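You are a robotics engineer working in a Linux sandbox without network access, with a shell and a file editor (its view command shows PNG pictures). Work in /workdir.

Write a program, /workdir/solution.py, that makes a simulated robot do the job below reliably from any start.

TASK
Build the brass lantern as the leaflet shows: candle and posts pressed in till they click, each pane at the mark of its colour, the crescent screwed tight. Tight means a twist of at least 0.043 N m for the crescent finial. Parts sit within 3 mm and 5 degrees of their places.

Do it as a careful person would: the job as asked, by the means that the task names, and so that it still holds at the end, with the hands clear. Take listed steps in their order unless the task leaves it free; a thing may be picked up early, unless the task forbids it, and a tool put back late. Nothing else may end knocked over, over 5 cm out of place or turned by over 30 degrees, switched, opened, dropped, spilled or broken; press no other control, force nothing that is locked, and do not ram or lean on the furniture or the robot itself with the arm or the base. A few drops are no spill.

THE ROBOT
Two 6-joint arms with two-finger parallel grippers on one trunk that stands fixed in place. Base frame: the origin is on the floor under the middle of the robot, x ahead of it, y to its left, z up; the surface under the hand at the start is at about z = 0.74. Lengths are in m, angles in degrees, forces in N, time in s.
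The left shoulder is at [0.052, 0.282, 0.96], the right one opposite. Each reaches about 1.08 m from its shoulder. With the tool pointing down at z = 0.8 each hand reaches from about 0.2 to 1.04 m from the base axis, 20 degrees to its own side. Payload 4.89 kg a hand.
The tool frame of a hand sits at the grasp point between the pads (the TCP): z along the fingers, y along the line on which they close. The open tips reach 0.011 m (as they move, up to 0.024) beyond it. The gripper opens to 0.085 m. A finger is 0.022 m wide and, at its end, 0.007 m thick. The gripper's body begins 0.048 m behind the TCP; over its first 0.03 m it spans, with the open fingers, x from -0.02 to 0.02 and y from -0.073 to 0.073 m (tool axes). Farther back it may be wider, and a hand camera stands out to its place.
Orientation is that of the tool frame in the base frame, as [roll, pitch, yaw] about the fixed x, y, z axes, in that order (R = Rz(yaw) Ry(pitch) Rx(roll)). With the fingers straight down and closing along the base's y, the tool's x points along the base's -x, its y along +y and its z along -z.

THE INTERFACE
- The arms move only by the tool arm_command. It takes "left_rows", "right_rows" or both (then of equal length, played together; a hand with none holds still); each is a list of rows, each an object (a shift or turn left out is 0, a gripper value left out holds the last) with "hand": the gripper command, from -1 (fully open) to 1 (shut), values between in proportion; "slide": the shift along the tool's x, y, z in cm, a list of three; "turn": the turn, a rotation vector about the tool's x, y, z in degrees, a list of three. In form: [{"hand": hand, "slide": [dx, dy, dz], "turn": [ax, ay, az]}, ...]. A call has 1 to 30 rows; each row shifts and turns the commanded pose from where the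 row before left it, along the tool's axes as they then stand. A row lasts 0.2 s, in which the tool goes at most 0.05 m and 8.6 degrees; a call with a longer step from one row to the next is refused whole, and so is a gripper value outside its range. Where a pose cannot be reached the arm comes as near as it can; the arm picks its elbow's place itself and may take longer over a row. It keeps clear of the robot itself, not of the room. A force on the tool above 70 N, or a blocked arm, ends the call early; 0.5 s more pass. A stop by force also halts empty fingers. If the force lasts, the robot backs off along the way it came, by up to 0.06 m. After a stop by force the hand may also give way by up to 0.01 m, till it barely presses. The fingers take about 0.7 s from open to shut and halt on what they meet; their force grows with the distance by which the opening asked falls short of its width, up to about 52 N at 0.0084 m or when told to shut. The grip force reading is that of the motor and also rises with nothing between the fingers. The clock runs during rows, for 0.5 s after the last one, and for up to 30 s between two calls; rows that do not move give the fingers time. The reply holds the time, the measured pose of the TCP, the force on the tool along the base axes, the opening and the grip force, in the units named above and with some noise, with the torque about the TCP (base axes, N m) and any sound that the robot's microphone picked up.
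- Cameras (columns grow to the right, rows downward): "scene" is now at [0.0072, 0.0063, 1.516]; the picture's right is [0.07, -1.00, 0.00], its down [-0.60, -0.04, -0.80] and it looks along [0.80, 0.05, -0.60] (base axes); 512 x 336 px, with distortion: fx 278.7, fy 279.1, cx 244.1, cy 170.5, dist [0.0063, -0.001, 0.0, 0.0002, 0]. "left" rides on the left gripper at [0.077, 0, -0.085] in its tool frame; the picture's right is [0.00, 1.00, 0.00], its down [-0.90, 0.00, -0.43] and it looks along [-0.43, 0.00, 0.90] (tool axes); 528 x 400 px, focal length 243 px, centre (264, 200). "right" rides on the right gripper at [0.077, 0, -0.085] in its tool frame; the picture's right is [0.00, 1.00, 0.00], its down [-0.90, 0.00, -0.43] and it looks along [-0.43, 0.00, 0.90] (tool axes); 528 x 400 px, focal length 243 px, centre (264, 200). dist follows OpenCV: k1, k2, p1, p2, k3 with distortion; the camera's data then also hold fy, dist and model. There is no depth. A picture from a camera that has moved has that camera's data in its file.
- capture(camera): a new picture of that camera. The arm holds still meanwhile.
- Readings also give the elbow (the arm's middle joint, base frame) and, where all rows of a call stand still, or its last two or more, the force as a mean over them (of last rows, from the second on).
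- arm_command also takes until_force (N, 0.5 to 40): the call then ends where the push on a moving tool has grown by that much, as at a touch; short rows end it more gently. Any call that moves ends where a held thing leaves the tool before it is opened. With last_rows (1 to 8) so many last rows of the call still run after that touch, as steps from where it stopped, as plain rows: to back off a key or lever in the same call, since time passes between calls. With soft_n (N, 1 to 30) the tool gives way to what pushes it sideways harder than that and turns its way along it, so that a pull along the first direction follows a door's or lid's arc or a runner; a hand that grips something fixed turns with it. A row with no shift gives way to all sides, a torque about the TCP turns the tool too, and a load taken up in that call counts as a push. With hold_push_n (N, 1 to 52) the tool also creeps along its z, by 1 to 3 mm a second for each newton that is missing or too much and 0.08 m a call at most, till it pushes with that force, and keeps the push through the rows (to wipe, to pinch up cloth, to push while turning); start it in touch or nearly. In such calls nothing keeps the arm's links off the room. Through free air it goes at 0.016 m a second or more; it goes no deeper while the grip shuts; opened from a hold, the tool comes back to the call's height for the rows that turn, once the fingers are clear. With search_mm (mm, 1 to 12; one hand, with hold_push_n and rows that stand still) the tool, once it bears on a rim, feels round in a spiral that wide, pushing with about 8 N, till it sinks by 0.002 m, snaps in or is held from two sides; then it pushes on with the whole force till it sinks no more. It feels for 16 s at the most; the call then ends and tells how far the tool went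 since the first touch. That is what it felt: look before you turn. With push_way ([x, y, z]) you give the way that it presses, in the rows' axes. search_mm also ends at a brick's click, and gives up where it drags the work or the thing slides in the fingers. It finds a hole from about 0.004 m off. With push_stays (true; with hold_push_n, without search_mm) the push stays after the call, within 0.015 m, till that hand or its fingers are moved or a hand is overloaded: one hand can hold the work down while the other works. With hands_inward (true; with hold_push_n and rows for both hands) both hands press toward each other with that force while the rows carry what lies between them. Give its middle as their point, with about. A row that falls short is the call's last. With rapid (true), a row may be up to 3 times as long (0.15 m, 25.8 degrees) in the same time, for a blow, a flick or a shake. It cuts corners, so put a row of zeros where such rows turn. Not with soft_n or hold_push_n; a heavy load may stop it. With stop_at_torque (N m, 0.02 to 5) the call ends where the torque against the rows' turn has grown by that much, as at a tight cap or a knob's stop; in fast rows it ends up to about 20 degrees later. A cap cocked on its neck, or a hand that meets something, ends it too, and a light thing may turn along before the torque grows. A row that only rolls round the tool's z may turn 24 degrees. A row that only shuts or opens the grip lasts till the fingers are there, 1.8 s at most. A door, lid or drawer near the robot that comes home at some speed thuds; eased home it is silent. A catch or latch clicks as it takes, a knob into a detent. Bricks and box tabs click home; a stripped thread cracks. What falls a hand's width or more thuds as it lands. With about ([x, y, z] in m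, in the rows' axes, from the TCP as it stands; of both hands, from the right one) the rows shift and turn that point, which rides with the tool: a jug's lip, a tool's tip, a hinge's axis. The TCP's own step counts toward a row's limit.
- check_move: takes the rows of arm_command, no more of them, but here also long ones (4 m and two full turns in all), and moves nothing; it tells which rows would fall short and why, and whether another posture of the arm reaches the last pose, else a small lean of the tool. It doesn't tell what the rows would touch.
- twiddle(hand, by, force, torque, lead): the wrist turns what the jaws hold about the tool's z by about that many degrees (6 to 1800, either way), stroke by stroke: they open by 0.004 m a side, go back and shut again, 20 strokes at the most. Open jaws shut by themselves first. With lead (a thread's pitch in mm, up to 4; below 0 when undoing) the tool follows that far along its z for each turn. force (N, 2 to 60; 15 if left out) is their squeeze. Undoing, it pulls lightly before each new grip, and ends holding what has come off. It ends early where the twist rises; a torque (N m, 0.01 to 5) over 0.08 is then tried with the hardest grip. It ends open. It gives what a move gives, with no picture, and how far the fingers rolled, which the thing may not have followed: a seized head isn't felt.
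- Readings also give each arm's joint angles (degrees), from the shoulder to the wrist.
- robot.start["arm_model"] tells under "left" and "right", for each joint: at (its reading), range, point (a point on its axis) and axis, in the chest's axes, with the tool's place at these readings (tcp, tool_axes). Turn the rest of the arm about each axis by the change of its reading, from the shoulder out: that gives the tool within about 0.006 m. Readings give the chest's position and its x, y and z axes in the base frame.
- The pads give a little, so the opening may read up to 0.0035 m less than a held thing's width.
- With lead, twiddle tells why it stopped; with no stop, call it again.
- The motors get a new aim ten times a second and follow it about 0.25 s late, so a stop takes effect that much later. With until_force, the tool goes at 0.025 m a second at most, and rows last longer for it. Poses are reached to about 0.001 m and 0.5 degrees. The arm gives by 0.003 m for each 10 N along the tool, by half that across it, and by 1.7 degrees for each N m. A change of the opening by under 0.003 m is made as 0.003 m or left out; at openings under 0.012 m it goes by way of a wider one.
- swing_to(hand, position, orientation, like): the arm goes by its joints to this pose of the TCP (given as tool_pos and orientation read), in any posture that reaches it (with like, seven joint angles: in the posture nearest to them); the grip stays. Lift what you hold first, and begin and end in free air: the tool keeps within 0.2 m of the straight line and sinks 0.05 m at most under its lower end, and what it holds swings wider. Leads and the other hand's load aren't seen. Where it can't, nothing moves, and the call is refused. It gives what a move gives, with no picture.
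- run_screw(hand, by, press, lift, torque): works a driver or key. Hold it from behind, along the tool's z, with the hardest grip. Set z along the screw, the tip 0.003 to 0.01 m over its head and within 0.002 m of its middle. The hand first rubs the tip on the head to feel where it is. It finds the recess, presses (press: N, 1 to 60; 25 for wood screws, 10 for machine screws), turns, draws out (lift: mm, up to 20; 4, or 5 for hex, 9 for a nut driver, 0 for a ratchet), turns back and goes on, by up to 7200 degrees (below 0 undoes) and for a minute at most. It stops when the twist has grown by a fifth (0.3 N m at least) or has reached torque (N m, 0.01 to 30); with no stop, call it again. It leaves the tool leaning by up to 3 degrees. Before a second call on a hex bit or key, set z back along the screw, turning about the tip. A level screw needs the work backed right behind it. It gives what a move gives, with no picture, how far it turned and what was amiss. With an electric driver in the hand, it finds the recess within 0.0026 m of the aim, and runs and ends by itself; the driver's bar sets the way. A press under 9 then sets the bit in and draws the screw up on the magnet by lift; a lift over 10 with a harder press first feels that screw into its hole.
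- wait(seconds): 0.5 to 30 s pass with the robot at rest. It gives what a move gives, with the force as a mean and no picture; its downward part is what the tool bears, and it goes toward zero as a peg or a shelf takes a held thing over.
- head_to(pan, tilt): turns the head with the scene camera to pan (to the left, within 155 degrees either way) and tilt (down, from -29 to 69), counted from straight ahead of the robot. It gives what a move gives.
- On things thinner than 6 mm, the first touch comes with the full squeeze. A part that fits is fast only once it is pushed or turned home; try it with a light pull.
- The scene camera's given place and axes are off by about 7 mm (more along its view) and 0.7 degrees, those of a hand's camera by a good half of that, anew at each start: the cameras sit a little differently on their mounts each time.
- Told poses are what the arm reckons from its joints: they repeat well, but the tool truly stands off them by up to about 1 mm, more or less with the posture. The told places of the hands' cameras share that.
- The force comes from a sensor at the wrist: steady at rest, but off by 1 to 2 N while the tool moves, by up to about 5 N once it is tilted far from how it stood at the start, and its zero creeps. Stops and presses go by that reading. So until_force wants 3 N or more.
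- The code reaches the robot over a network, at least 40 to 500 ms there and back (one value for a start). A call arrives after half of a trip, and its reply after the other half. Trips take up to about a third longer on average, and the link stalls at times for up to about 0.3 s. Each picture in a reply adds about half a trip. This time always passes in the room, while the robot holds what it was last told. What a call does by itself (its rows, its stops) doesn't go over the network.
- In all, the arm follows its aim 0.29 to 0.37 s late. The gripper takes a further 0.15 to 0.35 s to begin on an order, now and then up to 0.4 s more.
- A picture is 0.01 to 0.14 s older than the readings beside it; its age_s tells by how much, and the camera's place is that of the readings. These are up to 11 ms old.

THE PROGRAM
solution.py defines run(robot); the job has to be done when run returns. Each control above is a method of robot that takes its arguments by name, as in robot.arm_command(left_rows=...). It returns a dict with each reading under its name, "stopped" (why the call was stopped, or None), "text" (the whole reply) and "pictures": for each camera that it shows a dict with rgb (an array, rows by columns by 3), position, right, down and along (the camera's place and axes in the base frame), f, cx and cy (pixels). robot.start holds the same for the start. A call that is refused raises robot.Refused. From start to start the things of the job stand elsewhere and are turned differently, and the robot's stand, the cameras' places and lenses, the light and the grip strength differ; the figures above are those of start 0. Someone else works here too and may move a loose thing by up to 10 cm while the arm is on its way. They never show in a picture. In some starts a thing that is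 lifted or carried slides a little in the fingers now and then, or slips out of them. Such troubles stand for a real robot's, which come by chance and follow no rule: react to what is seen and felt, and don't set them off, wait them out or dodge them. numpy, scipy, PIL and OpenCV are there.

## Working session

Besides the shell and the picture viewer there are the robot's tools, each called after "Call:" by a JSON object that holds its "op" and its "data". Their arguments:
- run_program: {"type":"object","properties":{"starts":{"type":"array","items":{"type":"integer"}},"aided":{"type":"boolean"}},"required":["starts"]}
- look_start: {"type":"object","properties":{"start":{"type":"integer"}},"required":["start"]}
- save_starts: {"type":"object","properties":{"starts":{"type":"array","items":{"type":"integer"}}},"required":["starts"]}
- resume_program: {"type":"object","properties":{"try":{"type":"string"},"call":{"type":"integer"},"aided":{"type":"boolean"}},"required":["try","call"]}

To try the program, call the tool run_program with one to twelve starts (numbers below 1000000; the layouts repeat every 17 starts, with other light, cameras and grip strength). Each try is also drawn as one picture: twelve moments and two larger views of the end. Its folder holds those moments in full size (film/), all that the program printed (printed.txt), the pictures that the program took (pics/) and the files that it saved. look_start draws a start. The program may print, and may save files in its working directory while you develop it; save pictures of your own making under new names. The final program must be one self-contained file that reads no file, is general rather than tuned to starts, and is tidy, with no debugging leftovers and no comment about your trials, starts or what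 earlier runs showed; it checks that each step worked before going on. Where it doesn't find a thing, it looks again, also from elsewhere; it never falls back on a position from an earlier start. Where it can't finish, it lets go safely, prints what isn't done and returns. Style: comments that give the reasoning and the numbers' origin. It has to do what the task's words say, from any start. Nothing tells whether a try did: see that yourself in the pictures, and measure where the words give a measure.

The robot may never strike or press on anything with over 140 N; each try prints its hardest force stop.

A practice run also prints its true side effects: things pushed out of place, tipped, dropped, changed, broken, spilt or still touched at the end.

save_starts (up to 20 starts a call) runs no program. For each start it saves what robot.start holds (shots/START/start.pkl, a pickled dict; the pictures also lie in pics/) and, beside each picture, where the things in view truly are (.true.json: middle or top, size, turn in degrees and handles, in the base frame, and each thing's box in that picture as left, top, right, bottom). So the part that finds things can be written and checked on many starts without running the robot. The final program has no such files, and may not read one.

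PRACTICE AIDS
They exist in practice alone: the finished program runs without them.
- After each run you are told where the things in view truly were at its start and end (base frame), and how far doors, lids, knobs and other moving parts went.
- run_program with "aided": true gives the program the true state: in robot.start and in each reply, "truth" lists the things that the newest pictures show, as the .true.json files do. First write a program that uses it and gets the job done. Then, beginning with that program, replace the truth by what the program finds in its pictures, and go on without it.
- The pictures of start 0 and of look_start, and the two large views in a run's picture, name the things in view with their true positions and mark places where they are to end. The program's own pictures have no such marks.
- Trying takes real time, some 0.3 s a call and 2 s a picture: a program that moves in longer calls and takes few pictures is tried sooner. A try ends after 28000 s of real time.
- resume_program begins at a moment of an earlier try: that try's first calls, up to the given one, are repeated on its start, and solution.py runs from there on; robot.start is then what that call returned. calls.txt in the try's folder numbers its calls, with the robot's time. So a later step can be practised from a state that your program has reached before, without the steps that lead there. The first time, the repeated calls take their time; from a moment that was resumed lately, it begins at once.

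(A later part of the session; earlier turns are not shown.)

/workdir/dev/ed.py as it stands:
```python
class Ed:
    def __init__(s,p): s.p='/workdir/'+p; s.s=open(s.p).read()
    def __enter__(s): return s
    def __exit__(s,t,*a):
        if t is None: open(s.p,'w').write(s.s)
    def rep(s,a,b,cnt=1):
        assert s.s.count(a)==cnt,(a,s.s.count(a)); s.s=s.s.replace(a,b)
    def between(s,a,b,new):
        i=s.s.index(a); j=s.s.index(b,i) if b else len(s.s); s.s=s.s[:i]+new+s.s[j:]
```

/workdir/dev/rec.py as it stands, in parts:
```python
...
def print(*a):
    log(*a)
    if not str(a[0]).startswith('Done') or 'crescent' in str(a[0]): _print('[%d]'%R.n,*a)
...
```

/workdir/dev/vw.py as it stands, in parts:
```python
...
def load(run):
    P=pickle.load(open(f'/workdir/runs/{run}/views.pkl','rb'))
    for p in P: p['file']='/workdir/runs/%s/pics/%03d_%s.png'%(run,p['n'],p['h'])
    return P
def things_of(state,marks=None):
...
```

```bash
cd /workdir; awk 'NR%8==1' /tmp/mem.log | head -30; for r in 36; do echo == $r; awk '$1>="[240" || length($1)>4' runs/023_start$r/log.txt | grep -E "^\[(2[4-9][0-9]|3[0-2][0-9]) " | cut -c1-420; done; grep -h "cpu" runs/023_*/log.txt | tail -3
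```

```text
06:43:17 Mem: 3984 346 3497 13 364 3638 1 1.58 2.10 1.75 1/126 14324
06:47:17 Mem: 3984 1921 1869 13 417 2063 25 9.21 4.25 2.55 12/187 14509
06:51:17 Mem: 3984 1855 1958 13 396 2129 23 0.74 2.54 2.26 1/182 14591
06:55:18 Mem: 3984 1880 1958 13 372 2104 23 0.37 1.37 1.83 2/181 14663
06:59:18 Mem: 3984 1885 1946 13 381 2099 23 0.21 0.73 1.46 2/182 14736
07:03:18 Mem: 3984 1902 1911 13 401 2082 23 0.56 0.59 1.22 4/182 14809
07:07:18 Mem: 3984 1931 1856 13 430 2053 23 0.89 0.70 1.12 5/183 14882
07:11:18 Mem: 3984 1943 1834 13 441 2041 23 0.73 0.76 1.05 1/180 14954
07:15:19 Mem: 3984 1914 1868 13 438 2069 21 1.06 0.87 1.01 2/179 15039
07:19:19 Mem: 3984 1981 1889 13 351 2003 21 0.22 0.50 0.82 2/176 15111
07:23:19 Mem: 3984 1465 2424 13 332 2519 18 0.30 0.37 0.69 2/166 15194
07:27:19 Mem: 3984 673 3245 13 303 3311 6 0.11 0.22 0.55 1/139 15320
07:31:19 Mem: 3984 687 3303 13 232 3297 5 0.00 0.11 0.43 1/135 15401
07:35:20 Mem: 3984 372 3624 13 223 3612 1 0.00 0.05 0.32 2/126 15594
== 36
[240 492s]  measure True fine [ 0.1  0.4  0.6  0.1 -0.  -0. ] base [-0.2  0.7  0. ] [[(28, 0.91), (753, 0.75)]]
[253 517s]  press (np.True_, True) start [-0.4  0.2] (-0.2 0.3 1.0|-0 -1 3) (-0.1 0.3 0.9|-1 -1 8) (0.1 0.3 0.9|-1 -0 10) (-0.2 0.2 0.8|-1 -0 13) (-0.3 0.1 0.7|-1 0 17) (-0.2 0.4 -0.4|-1 0 19) (-0.3 0.4 -0.4|1 -1 8)
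[258 524s]  check post 0.5 [[('post', 40, 0.87), ('base', 778, 0.76)]] truth (array([ 0.1, -0.3, -0.1]), 0)
[265 539s] pick post left tilt 0 w 12.7 [] F [ 0.3  0.5 -1. ]
[266 542s] STOP stopped in row 6 (left hand): the held thing left the tool; the commanded pose is now the measured one
[266 542s] Trying again: the post slipped out of the left hand.
[279 569s] search post NOT FOUND [(219, 0.42), (228, 0.34), (166, 0.51), (237, 0.34), (245, 0.28), (171, 0.5), (205, 0.02), (86, 0.05)]
[286 589s] search post [799.5 323.8 746.8] [(423, 0.33), (423, 0.33), (298, 0.51), (425, 0.31), (340, 0.43), (371, 0.43), (316, 0.02), (171, 0.07)]
[294 607s] pick post left tilt 0 w 12.4 [] F [ 0.2 -0.3 -1.2]
[300 622s]  measure False rough [0. 0. 0. 0. 0. 0.] base [0. 0. 0.] [[(113, 0.15)], [(118, 0.13)], [(95, 0.13)], [(105, 0.26)], [(90, 0.14)], [(117, 0.27)], [(89, 0.11)], [(80, 0.15)], [(115, 0.14)], [(109, 0.16)]]
[300 622s] Trying again: the post has shifted in the left hand.
[304 626s]  measure False rough [0. 0. 0. 0. 0. 0.] base [0. 0. 0.] [[(114, 0.15)], [(120, 0.12)], [(109, 0.17)], [(132, 0.25)], [(90, 0.13)], [(124, 0.22)], [(86, 0.12)], [(77, 0.16)], [(127, 0.12)], [(106, 0.16)]]
[304 626s] Trying again: the post has shifted in the left hand.
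[308 630s]  measure True rough [0. 0. 0. 0. 0. 0.] base [0. 0. 0.] [[(111, 0.17)], [(108, 0.11)], [(109, 0.17)], [(124, 0.24)], [(98, 0.19)], [(125, 0.28)], [(84, 0.12)], [(86, 0.16)], [(118, 0.12)], [(110, 0.18)]]
[311 638s]  close post False [(29.7, [-0.4, -0.5, -1.5]), (29.7, [-0.6, -0.5, -1.4]), (29.7, [-0.3, -0.6, -2.3])]
[311 638s] Trying again: the right hand missed the post.
[314 647s] ODD {'heard': 'thud'}
[315 648s] ODD {'heard': 'thud'}
[316 650s] Trying again: the post is to be gripped anew.
[325 671s] search post NOT FOUND [(44, 0.27), (62, 0.39), (37, 0.34), (50, 0.5), (36, 0.4), (40, 0.33), (0, 0.0), (0, 0.0)]
[531 1029s] cpu 71 mem 201
[561 1088s] cpu 80 mem 201
[667 1338s] cpu 85 mem 202
```

```bash
cd /workdir; echo == 39; grep -E "^\[(1[7-9][0-9]|2[0-3][0-9]) " runs/023_start39/log.txt | cut -c1-330; echo == 43;  grep -E "^\[(3[1-9][0-9]) " runs/023_start43/log.txt | cut -c1-330; echo == 48; cut -c1-300 runs/023_start48/log.txt
```

```text
== 39
[176 320s]  press (np.True_, True) start [ 0.  -0.8] (-0.2 -0.0 1.9|-0 -0 3) (-0.1 -0.1 1.8|-1 0 7) (-0.0 -0.2 1.8|-1 0 9) (0.1 0.1 1.7|-2 -0 12) (-0.1 -0.3 1.6|-1 0 16) (-0.5 -0.1 0.7|-4 1 19) (-1.2 0.3 0.6|-1 -1 8)
[181 327s]  check post 0.5 [[('post', 62, 0.83), ('base', 785, 0.66)]] truth (array([-0.1, -0.7, -0.3]), 0)
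[188 341s] pick post left tilt 0 w 12.7 [] F [-0.2  0.2 -1.7]
[189 347s] ODD {'heard': 'thud, thud'}
[189 347s] STOP stopped in row 19 (left hand): the held thing left the tool; the commanded pose is now the measured one
[189 347s] Trying again: the post slipped out of the left hand.
[199 367s] search post [815.8 -57.5 746.8] [(223, 0.88), (230, 0.84), (233, 0.53), (216, 0.57), (231, 0.58), (205, 0.58), (49, 0.02), (139, 0.12)]
[207 385s] pick post right tilt 0 w 12.4 [] F [-0.5  0.3  0.2]
[212 400s]  measure True rough [-0.8 -0.3  1.3  0.   1.5 -0.4] base [0. 0. 0.] [[(95, 0.66)]]
[216 407s]  close post True [(30.1, [1.5, -0.5, -0.6]), (30.1, [1.4, 0.3, -0.2]), (12.4, [1.0, 0.4, 0.4])]
[223 419s]  measure True rough [ 0.2 -0.6 -0.7  0.2 -0.1  0.1] base [-0.9  0.5  0.1] [[(83, 0.81), (810, 0.74)]]
[227 424s]  measure True fine [-0.3  0.2 -0.1  0.1  0.3  0. ] base [ 0.5 -0.7  0. ] [[(41, 0.94), (861, 0.73)]]
== 43
[312 606s]  press (np.True_, True) start [ 0.6 -0.1] (0.2 -0.7 1.8|0 -0 3) (0.3 -0.8 1.8|-0 -0 6) (0.5 -0.7 1.7|-1 0 8) (0.1 -0.8 1.7|0 0 12) (0.6 -0.4 1.6|-1 -1 15) (0.4 -0.6 1.6|-1 0 19) (0.3 -0.8 1.5|-1 1 20) (-0.0 -0.2 0.3|-3 4 23) (-0.0 -0.2 0.3|1 1 12)
[317 614s]  check post 0.9 [[('post', 83, 0.85), ('base', 1111, 0.8)]] truth (array([ 1.5,  0.7, -0.2]), 0)
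[317 614s] Done: posts.
[317 614s] cpu 38 mem 199
[325 630s] pick pane right tilt 0 w 4.5 [] F [-0.4  0.  -1. ]
[327 637s] STOP stopped in row 9 (right hand): the held thing left the tool; the commanded pose is now the measured one
[327 637s] Trying again: the pane slipped out of the right hand.
[335 651s] search pane [ 687.4 -261.8  742.2] [(278, 0.85), (280, 0.86), (156, 0.06), (50, 0.02)]
[343 666s] pick pane right tilt 0 w 40.6 [] F [ 0.1 -0.4 -0.3]
[344 673s] ODD {'heard': 'thud'}
[344 673s] STOP stopped in row 24 (right hand): the held thing left the tool; the commanded pose is now the measured one
[344 673s] Trying again: the right arm was stopped: stopped in row 24 (right hand): the held thing left the tool; the commanded pose is now the measured one.
[345 676s] Trying again: the pane slipped out of the right hand.
[396 766s] search pane [597.8 382.9 742.2] [(531, 0.85), (533, 0.85), (492, 0.54), (529, 0.83), (229, 0.05), (126, 0.03)]
== 48
[26 38s] search base [864.5 -60.3 754. ] [(1459, 0.74), (1459, 0.74)]
[26 38s] search post rack [827.3 217.6 751.8] [(2197, 0.57), (2192, 0.57)]
[26 38s] search pane rack [ 768.5 -367.8  753. ] [(1813, 0.67), (1975, 0.35), (1588, 0.39), (1700, 0.24)]
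[26 38s] search crown [999.7 132.9 747. ] [(745, 0.89), (748, 0.89), (715, 0.62)]
[26 38s] search dome [1010.6 -310.3  781.5] [(382, 0.92), (386, 0.91), (390, 0.89), (115, 0.31), (132, 0.36), (354, 0.92)]
[26 38s] search candle [735.2  22.4 758. ] [(273, 0.78), (279, 0.82), (281, 0.68), (280, 0.69), (272, 0.78), (278, 0.72), (253, 0.02), (227, 0.06), (207, 0.05), (263, 0.07), (101, 0.0), (97, 0.0)]
[26 38s] search finial [ 914.1 -201.   749. ] [(257, 0.83), (257, 0.82), (256, 0.84), (281, 0.42), (219, 0.39), (232, 0.3)]
[44 100s] Giving up: the panes' colours don't match the marks. Not done: base, candle, posts, panes, crown, dome, crescent.
```

```bash
cd /workdir/dev; cat > calls.py <<'EOF'
import pickle,numpy as np,sys
np.set_printoptions(precision=1,suppress=True,linewidth=200)
C=pickle.load(open(f'../runs/{sys.argv[1]}/calls.pkl','rb')); lo,hi=int(sys.argv[2]),int(sys.argv[3])
for c in C:
    if lo<=c['n']<=hi:
        h='left' if 'left_rows' in c['k'] else 'right'; r=c['r']; rows=c['k'][h+'_rows']
        print(c['n'],h[0],len(rows),'%.0fs'%r['clock'],np.array(r[h+'_tool_pos'])*1e3,r[h+'_orientation'],r[h+'_ft_force'],r[h+'_ft_torque'],r[h+'_width'],r.get('heard',''),(r['stopped'] or '')[:18],{k:v for k,v in c['k'].items() if 'rows' not in k})
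        if len(sys.argv)>4: print('     ',' '.join('%.0f'%(10*np.linalg.norm(x.get('slide',[0]))) for x in rows))
EOF
python calls.py 023_start36 262 320 v; python calls.py 023_start39 187 189 v; python calls.py 023_start43 324 346 v
```

```text
262 l 9 533s [908.8 325.2 849.3] [179.7, 0.1, 160.5] [0.4, 0.3, 0.7] [-0.04, 0.08, 0.02] 0.0292   {'until_force': 4}
      4 4 4 4 4 4 4 4 4
263 l 3 535s [908.4 324.3 844.1] [-179.7, -0.2, 160.5] [0.1, 0.8, -0.3] [-0.1, 0.03, 0.01] 0.0292   {'until_force': 4}
      2 2 2
264 l 1 537s [908.4 324.6 844.2] [-179.8, -0.1, 160.5] [0.1, 0.5, -0.2] [-0.02, 0.03, -0.01] 0.0127   {}
      0
265 l 6 539s [908.2 324.4 874.4] [-179.8, -0.1, 160.5] [0.3, 0.5, -1.0] [-0.04, 0.04, -0.03] 0.0127   {}
      5 5 5 5 5 5
266 l 13 542s [778.7 339.5 903.6] [-179.8, 0.1, 160.5] [0.3, 0.3, -0.1] [-0.01, 0.06, 0.02] 0.0  stopped in row 6 ( {}
      13 19 26 35 41 0 38 39 39 40 41 41 16
267 l 7 544s [ 549.   339.7 1020.7] [180.0, -0.1, -179.8] [0.3, 0.1, 0.0] [0.0, 0.05, -0.02] 0.0   {}
      39 38 38 37 37 36 36
268 r 12 548s [ 550.1 -340.4 1020. ] [179.9, -0.1, -179.9] [0.4, 0.8, -0.9] [-0.14, 0.05, -0.02] 0.0853   {}
      28 33 33 33 33 33 34 34 34 34 34 1
269 l 7 550s [725.5 301.5 953.2] [-180.0, 0.3, -145.2] [-0.6, -0.9, 0.3] [0.13, -0.07, 0.01] 0.0   {}
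      28 29 29 29 29 30 20
270 l 1 552s [725.3 301.8 953.1] [-179.9, 0.3, -145.2] [-0.3, -0.6, -0.1] [0.11, -0.02, 0.0] 0.0853   {}
      0
272 l 8 556s [664.6 369.7 929.4] [-180.0, 14.8, 165.0] [0.0, -0.4, 0.1] [0.09, 0.04, 0.03] 0.0853   {}
      13 13 13 13 13 12 10 8
274 l 6 558s [ 549.6  340.2 1019.3] [-179.7, 0.3, 179.9] [0.1, 0.0, -0.7] [0.01, 0.02, 0.0] 0.0853   {}
      15 19 23 29 34 30
275 l 7 561s [ 460.5  419.  1099.8] [180.0, -0.1, -179.6] [0.2, -0.4, -0.1] [0.08, 0.04, 0.0] 0.0853   {}
      42 39 24 17 12 10 2
276 r 19 566s [665.8 308.9 927.1] [-179.7, 14.9, -165.0] [-0.1, -0.1, -0.8] [0.01, -0.06, -0.02] 0.0853   {}
      35 35 36 36 37 38 38 39 39 40 41 41 42 43 43 44 44 45 37
278 r 7 569s [664.6 242.9 906.2] [179.6, 25.1, -140.2] [-0.3, 0.1, -1.4] [0.02, -0.08, -0.03] 0.0853   {}
      13 12 13 13 13 13 0
280 r 19 575s [ 549.2 -339.5 1020.6] [-179.8, 0.1, 180.0] [0.0, 0.4, -0.5] [-0.07, -0.01, -0.02] 0.0853   {}
      18 24 32 41 42 41 41 40 39 38 37 36 36 35 34 33 32 31 18
281 l 17 580s [744.  287.1 951.8] [179.7, 0.2, -144.9] [-0.8, 0.2, 0.2] [-0.01, -0.08, 0.0] 0.0853   {}
      8 10 11 14 18 24 33 26 0 30 30 30 31 31 31 31 1
283 l 8 583s [683.9 356.  929.6] [-179.7, 15.1, 165.0] [-0.2, -0.8, -0.8] [0.14, -0.02, 0.04] 0.0853   {}
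      13 13 13 13 13 13 14 4
285 l 17 589s [780.3 388.5 952. ] [-179.8, 0.0, 105.0] [-1.0, 0.2, -0.3] [-0.03, -0.12, -0.02] 0.0853   {}
      11 10 9 8 8 7 7 6 6 5 5 5 4 4 4 4 3
287 l 1 593s [780.1 388.6 952.1] [-179.8, 0.0, 105.1] [-1.2, 0.4, -0.1] [-0.05, -0.14, -0.02] 0.0219   {}
      0
288 l 15 597s [778.2 324.8 820.1] [179.9, 0.0, 177.3] [0.3, 0.2, 0.2] [0.0, 0.06, 0.02] 0.0219   {}
      5 5 6 7 8 9 10 11 12 14 14 14 14 14 3
290 l 1 599s [778.2 323.9 810.9] [179.9, 0.0, 176.8] [0.2, 0.0, -0.3] [0.03, 0.06, 0.01] 0.0219   {}
      10
291 l 8 601s [777.8 324.5 771.6] [179.9, 0.0, 176.8] [-0.7, 0.4, 0.6] [-0.04, -0.08, 0.01] 0.0219   {'until_force': 4}
      5 5 5 5 5 5 5 5
292 l 4 603s [778.2 324.9 764.7] [179.9, 0.0, 176.8] [-0.2, 0.6, 0.7] [-0.07, 0.0, 0.0] 0.0219   {'until_force': 4}
      2 2 2 2
293 l 1 605s [778.2 324.9 764.8] [179.9, 0.0, 176.8] [-0.2, 0.5, 0.5] [-0.06, 0.03, 0.0] 0.0124   {}
      0
294 l 6 607s [777.9 324.6 795. ] [179.9, 0.0, 176.8] [0.2, -0.3, -1.2] [0.08, 0.06, 0.0] 0.0124   {}
      5 5 5 5 5 5
295 l 30 615s [ 720.8 -175.4  844.9] [158.0, 41.8, 44.7] [-2.1, 0.0, -1.4] [-0.1, -0.22, 0.22] 0.0124   {}
      8 15 29 40 40 41 28 0 26 26 26 26 25 25 25 25 25 25 25 25 25 25 24 25 25 24 20 21 24 24
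296 l 2 616s [ 707.5 -197.3  839.4] [152.7, 41.7, 36.2] [-2.1, 0.0, -1.2] [-0.07, -0.23, 0.22] 0.0124   {}
      24 2
297 r 1 618s [ 550.  -339.3 1020.7] [-179.8, 0.1, 180.0] [0.7, 0.9, -0.2] [-0.13, 0.11, -0.02] 0.0297   {}
      0
298 r 12 622s [ 635.4 -260.4  903.2] [135.2, 20.0, 145.2] [-0.3, -0.6, -1.4] [0.14, -0.14, 0.03] 0.0297   {}
      33 28 24 20 15 12 10 10 4 0 37 3
301 l 1 625s [ 706.5 -197.4  838.4] [152.6, 41.7, 36.2] [-2.9, 0.2, -1.6] [-0.14, -0.31, 0.31] 0.0124   {}
      2
302 r 1 626s [ 634.2 -260.9  902.3] [134.9, 20.4, 145.1] [0.0, -0.6, -1.7] [0.14, -0.15, 0.05] 0.0297   {}
      2
305 l 1 629s [ 706.6 -198.4  837.2] [152.7, 41.7, 35.7] [-3.0, 0.8, -1.3] [-0.17, -0.31, 0.37] 0.0124   {}
      1
306 r 1 630s [ 633.1 -260.7  901.2] [135.2, 19.9, 144.7] [-0.3, -0.6, -1.7] [0.16, -0.17, 0.05] 0.0297   {}
      1
309 r 1 633s [ 639.7 -255.9  895. ] [135.3, 19.9, 144.7] [-0.4, -0.5, -1.5] [0.12, -0.16, 0.03] 0.0297   {}
      10
310 r 8 635s [ 649.5 -249.4  884.2] [135.0, 19.9, 144.7] [-0.6, -0.5, -1.4] [0.17, -0.17, 0.01] 0.0297  stopped in row 5 ( {'until_force': 4}
      5 5 5 5 5 5 5 5
311 r 12 638s [ 615.1 -273.9  921.4] [135.0, 20.0, 144.7] [-0.3, -0.6, -2.3] [0.2, -0.2, 0.01] 0.0297   {}
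      5 5 5 5 5 5 5 5 5 5 5 5
312 l 4 640s [ 718.6 -237.4  790.4] [152.7, 41.7, 35.8] [-3.2, -0.3, -1.5] [-0.09, -0.29, 0.32] 0.0124   {}
      15 15 15 15
313 l 11 644s [ 718.9 -236.5  775. ] [152.7, 41.7, 35.7] [-3.0, -0.3, -0.4] [0.01, -0.34, 0.32] 0.0124   {'until_force': 4.0}
      1 1 1 1 1 1 1 1 1 1 1
314 l 10 647s [ 718.9 -236.5  774.9] [152.7, 41.7, 35.7] [-2.8, -0.2, -0.3] [-0.03, -0.3, 0.3] 0.0167 thud  {}
      0 0 0 0 0 0 0 0 0 0
315 l 1 648s [ 719.  -236.5  774.9] [152.7, 41.7, 35.7] [-3.1, -0.4, -0.6] [-0.04, -0.32, 0.33] 0.0227 thud  {}
      0
316 l 5 650s [ 730.8 -196.8  811.5] [152.6, 41.7, 35.7] [-2.4, 0.3, -1.4] [-0.19, -0.24, 0.26] 0.0227   {}
      11 11 11 11 11
317 l 25 657s [ 549.8  339.3 1021.5] [-180.0, 0.1, -179.9] [0.4, 0.0, -0.2] [0.04, 0.06, 0.01] 0.0227   {}
      24 27 27 27 25 25 27 27 27 23 23 27 27 27 27 27 27 26 26 26 26 26 26 26 19
318 r 10 660s [ 549.8 -340.6 1019.4] [179.7, 0.3, 180.0] [0.6, 0.1, -0.6] [-0.02, 0.08, -0.02] 0.0297   {}
      9 8 7 8 11 16 22 27 32 18
319 r 7 662s [ 649.4 -222.   952.3] [-179.8, -0.1, 144.9] [-0.1, 0.4, -0.4] [-0.08, -0.02, -0.02] 0.0297   {}
      25 26 27 27 28 29 7
320 r 1 664s [ 649.4 -222.1  952.3] [-179.8, -0.2, 144.8] [0.1, 0.4, -0.2] [-0.09, 0.0, -0.02] 0.0853   {}
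      0
187 l 1 339s [820.4 321.9 843.9] [-179.9, -0.1, -166.6] [0.3, 0.2, 0.7] [0.02, 0.06, 0.02] 0.0127   {}
      0
188 l 6 341s [820.  321.7 874.2] [-179.8, -0.1, -166.6] [-0.2, 0.2, -1.7] [-0.03, -0.01, 0.0] 0.0127   {}
      5 5 5 5 5 5
189 l 20 347s [815.1 -43.8 907.6] [179.8, -0.3, 152.2] [0.7, -0.3, -0.2] [0.04, 0.11, 0.02] 0.0 thud, thud stopped in row 19  {}
      15 30 38 40 40 38 0 33 33 34 34 35 35 36 36 37 37 37 38 20
324 r 1 628s [ 805.  -325.2  844.1] [-179.9, 0.2, -114.2] [-0.7, -0.5, 0.0] [0.07, -0.1, 0.02] 0.0045   {}
      0
325 r 6 630s [ 804.7 -325.   874.1] [-179.9, 0.2, -114.2] [-0.4, 0.0, -1.0] [0.0, -0.06, -0.01] 0.0045   {}
      5 5 5 5 5 5
326 l 14 634s [ 550.7  340.9 1018.7] [-179.7, 0.3, 179.7] [0.2, 0.1, 0.3] [-0.04, 0.04, 0.05] 0.0291   {}
      20 22 36 42 41 40 40 39 38 37 36 35 34 4
327 r 17 637s [ 671.3 -296.8  901. ] [-179.9, 0.2, -108.8] [0.4, -0.7, -0.3] [0.11, 0.05, 0.02] 0.0  stopped in row 9 ( {}
      10 14 18 26 41 25 0 34 34 34 34 34 34 19 19 22 7
328 r 11 640s [ 549.5 -340.6 1019.6] [-180.0, 0.1, 180.0] [-0.2, -0.3, -0.5] [0.06, -0.02, 0.0] 0.0   {}
      18 18 18 17 17 17 17 17 16 16 5
329 r 6 642s [ 618.5 -258.5  952.5] [-179.7, -0.2, 145.1] [-0.6, -0.5, -0.7] [0.08, -0.09, 0.01] 0.0   {}
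      21 22 23 23 24 13
330 r 1 644s [ 618.5 -258.8  952.7] [-179.8, -0.2, 145.2] [-0.3, -0.4, -0.5] [0.06, -0.06, 0.0] 0.0851   {}
      0
332 r 8 648s [ 557.5 -327.   928.6] [179.9, 15.3, -165.0] [0.4, -0.2, 0.4] [0.05, 0.05, 0.01] 0.0851   {}
      13 13 13 13 13 13 13 3
334 r 9 651s [ 654.5 -359.2  952.8] [-179.9, -0.1, -105.3] [0.1, 0.0, -0.2] [0.01, 0.02, 0.0] 0.0851   {}
      14 14 13 13 12 12 11 11 6
336 r 1 654s [ 654.5 -359.2  952.8] [-179.9, 0.0, -105.3] [0.0, -0.3, -0.2] [0.04, 0.0, 0.0] 0.0525   {}
      0
337 r 5 656s [ 684.8 -276.9  817.5] [179.8, 0.1, -96.2] [0.0, -0.3, 0.1] [0.05, 0.0, 0.02] 0.0525   {}
      38 38 39 39 8
339 r 1 658s [ 686.  -276.2  808.3] [179.9, -0.4, -95.8] [0.0, -0.4, -0.1] [0.07, -0.01, 0.01] 0.0525   {}
      10
340 r 8 660s [ 684.6 -275.8  769.2] [179.8, 0.1, -96.3] [-0.6, -0.5, 0.5] [0.08, -0.07, 0.03] 0.0525   {'until_force': 4}
      5 5 5 5 5 5 5 5
341 r 4 662s [ 685.5 -275.9  763. ] [-179.6, 0.1, -96.3] [-0.3, -0.5, 0.2] [0.08, -0.03, 0.02] 0.0525   {'until_force': 4}
      2 2 2 2
342 r 1 664s [ 685.6 -275.9  763.1] [-179.6, 0.2, -96.3] [-0.6, -0.6, 0.1] [0.1, -0.06, 0.02] 0.0406   {}
      0
343 r 5 666s [ 685.7 -275.8  793.4] [-179.6, 0.1, -96.3] [0.1, -0.4, -0.3] [0.06, 0.03, 0.0] 0.0406   {}
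      6 6 6 6 6
344 r 25 673s [676.3 144.8 915.5] [179.9, 45.0, -125.0] [0.5, -1.3, 2.5] [0.07, 0.15, 0.12] 0.0061 thud stopped in row 24  {}
      28 39 40 41 41 13 0 33 33 33 33 33 33 33 33 34 34 34 34 34 6 0 40 40 30
345 l 10 676s [832.5 252.2 952. ] [179.9, 0.1, -144.9] [-1.3, 0.5, 0.6] [-0.11, -0.17, 0.06] 0.0291   {}
      36 35 35 35 34 34 34 34 33 2
346 r 17 680s [ 549.9 -339.5 1018.5] [179.6, 0.2, -179.8] [0.1, -0.3, -0.5] [0.06, 0.03, 0.0] 0.0   {}
      35 35 35 34 34 34 34 34 33 33 33 33 32 32 32 32 11
```

```bash
cd /workdir/dev; python vw.py 023_start36 278 285 290 299 300 --raw -k 3; python - <<'EOF'
from vw import *
for run,ns in(('023_start36',range(267,330)),('023_start43',range(327,400))):
  P=load(run); last=None
  for p in P:
    if p['n'] in ns:
        L=[(x['name'],x['centre'],x['tilt'],x['yaw']) for x in p['truth'] if x['tilt']>5 and ('post' in x['name'] or 'pane' in x['name'])]
        if L!=last: print(p['n'],L)
        last=L
EOF
```

```text
271 [('lantern post', [0.809, 0.322, 0.762], 112, -70.0)]
299 [('lantern post', [0.689, -0.213, 0.858], 150, -161.0)]
303 [('lantern post', [0.688, -0.213, 0.857], 150, -161.0)]
307 [('lantern post', [0.688, -0.214, 0.856], 150, -162.0)]
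321 [('lantern post', [0.615, -0.575, 0.006], 90, -25.0)]
331 [('green pane', [0.687, -0.262, 0.742], 90, 174.0)]
349 [('green pane', [0.6, 0.382, 0.742], 90, 150.0)][ WARN:0@0.603] global loadsave.cpp:275 findDecoder imread_('/workdir/runs/023_start36/pics/277_right.png'): can't open/read file: check file path/integrity
Traceback (most recent call last):
  File "/workdir/dev/vw.py", line 25, in <module>
    k=min(range(len(P)),key=lambda k:abs(P[k]['n']-n)); p=P[k]; v=view_of(p); T=things_of(p['state'])
                                                                  ~~~~~~~^^^
  File "/workdir/dev/vw.py", line 16, in view_of
    rgb=cv2.imdecode(p['png'],cv2.IMREAD_COLOR) if 'png' in p else cv2.imread(p['file'])[:,:,::-1].copy()
                                                                   ~~~~~~~~~~~~~~~~~~~~~^^^^^^^^^^
TypeError: 'NoneType' object is not subscriptable
```

View /workdir/view/a.png

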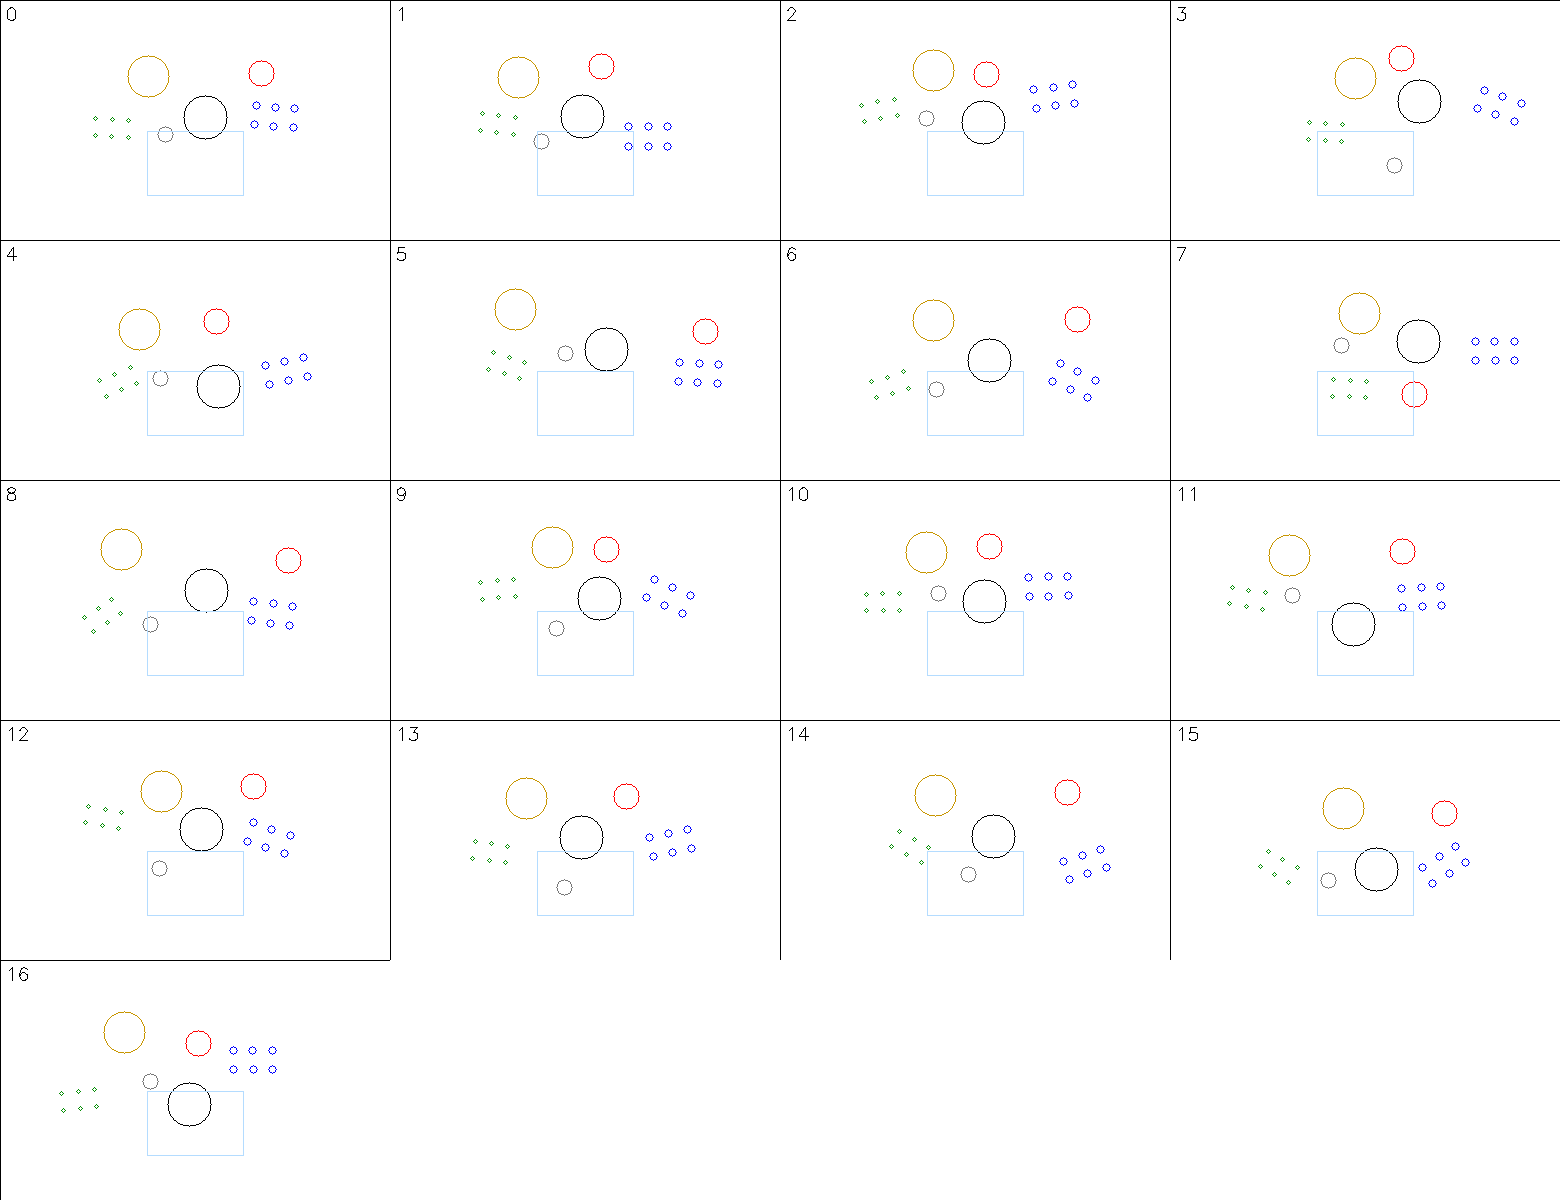

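```bash
cd /workdir; ls runs/023_start36/pics | grep png | tr '\n' ' '; echo; sed -n '270,290p' runs/023_start36/calls.txt | cut -c1-120; du -sh runs/023_start36
```

```text
000_left.png 000_right.png 000_scene.png 004_left.png 006_left.png 009_left.png 011_left.png 014_left.png 016_left.png 020_right.png 023_right.png 025_right.png 028_right.png 030_right.png 033_right.png 037_right.png 055_left.png 058_left.png 060_left.png 063_left.png 065_left.png 070_right.png 073_right.png 075_right.png 078_right.png 080_right.png 084_left.png 090_left.png 092_left.png 095_left.png 097_left.png 101_left.png 112_right.png 113_left.png 127_right.png 128_left.png 132_right.png 133_left.png 152_left.png 153_right.png 156_left.png 168_left.png 169_right.png 172_left.png 173_right.png 193_left.png 194_right.png 197_left.png 205_left.png 207_right.png 210_left.png 211_right.png 228_left.png 229_right.png 232_left.png 242_left.png 243_right.png 246_left.png 247_right.png 264_left.png 265_right.png 267_left.png 275_left.png 276_right.png 279_left.png 280_right.png 298_left.png 299_right.png 301_left.png 313_left.png 315_left.png 320_right.png 322_right.png 325_left.png 327_left.png 329_left.png 333_left.png 343_right.png 344_left.png 348_right.png 349_left.png 352_right.png 353_left.png 367_right.png 369_right.png 371_right.png 373_right.png 375_right.png 378_left.png 380_left.png 384_left.png 386_left.png 388_left.png 390_left.png 392_left.png 394_left.png 397_right.png 399_right.png 401_right.png 403_right.png 405_right.png 408_right.png 410_right.png 412_right.png 414_left.png 416_left.png 419_left.png 421_left.png 423_left.png 426_left.png 429_right.png 431_right.png 433_right.png 435_right.png 438_left.png 440_left.png 442_left.png 444_left.png 447_left.png 449_left.png 452_right.png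 454_right.png 456_right.png 458_right.png 460_right.png 462_right.png 464_right.png 466_right.png 468_left.png 470_left.png 474_left.png 476_left.png 478_left.png 480_left.png 483_right.png 485_right.png 487_right.png 489_right.png 491_right.png 493_right.png 496_left.png 498_left.png 501_left.png 503_left.png 505_left.png 507_left.png 509_left.png 511_left.png 514_right.png 516_right.png 518_right.png 520_right.png 522_right.png 525_right.png 528_left.png 530_left.png 532_left.png 534_left.png 537_right.png 539_right.png 541_right.png 543_right.png 545_right.png 548_right.png 550_left.png 552_left.png 
270 552.3 s arm_command
271 552.7 s capture
272 555.5 s arm_command
273 555.8 s capture
274 558.4 s arm_command
275 561.0 s arm_command
276 566.0 s arm_command
277 566.4 s capture
278 569.0 s arm_command
279 569.4 s capture
280 575.2 s arm_command
281 579.7 s arm_command
282 580.1 s capture
283 582.9 s arm_command
284 583.3 s capture
285 588.7 s arm_command
286 589.1 s capture
287 592.8 s arm_command
288 597.0 s arm_command
289 597.4 s capture
290 598.7 s arm_command
50M	runs/023_start36
```

```bash
cd /workdir/dev; python - <<'EOF'
from ed import Ed
with Ed('dev/vw.py') as e:
    e.rep("    for p in P: p['file']='/workdir/runs/%s/pics/%03d_%s.png'%(run,p['n'],p['h'])\n","""    F=sorted([f for f in glob.glob(f'/workdir/runs/{run}/pics/*.png') if 'scene' not in f],key=lambda f:(int(f.split('/')[-1].split('_')[0]),f))
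    if len(F)!=len(P): print('pics',len(F),'views',len(P))
    for p,f in zip(P[::-1],F[::-1]): p['file']=f
""")
EOF
python vw.py 023_start36 271 273 277 289 299 300 --raw -k 3
```

```text
271 left
273 left
277 right
289 left
299 right
300 left
```

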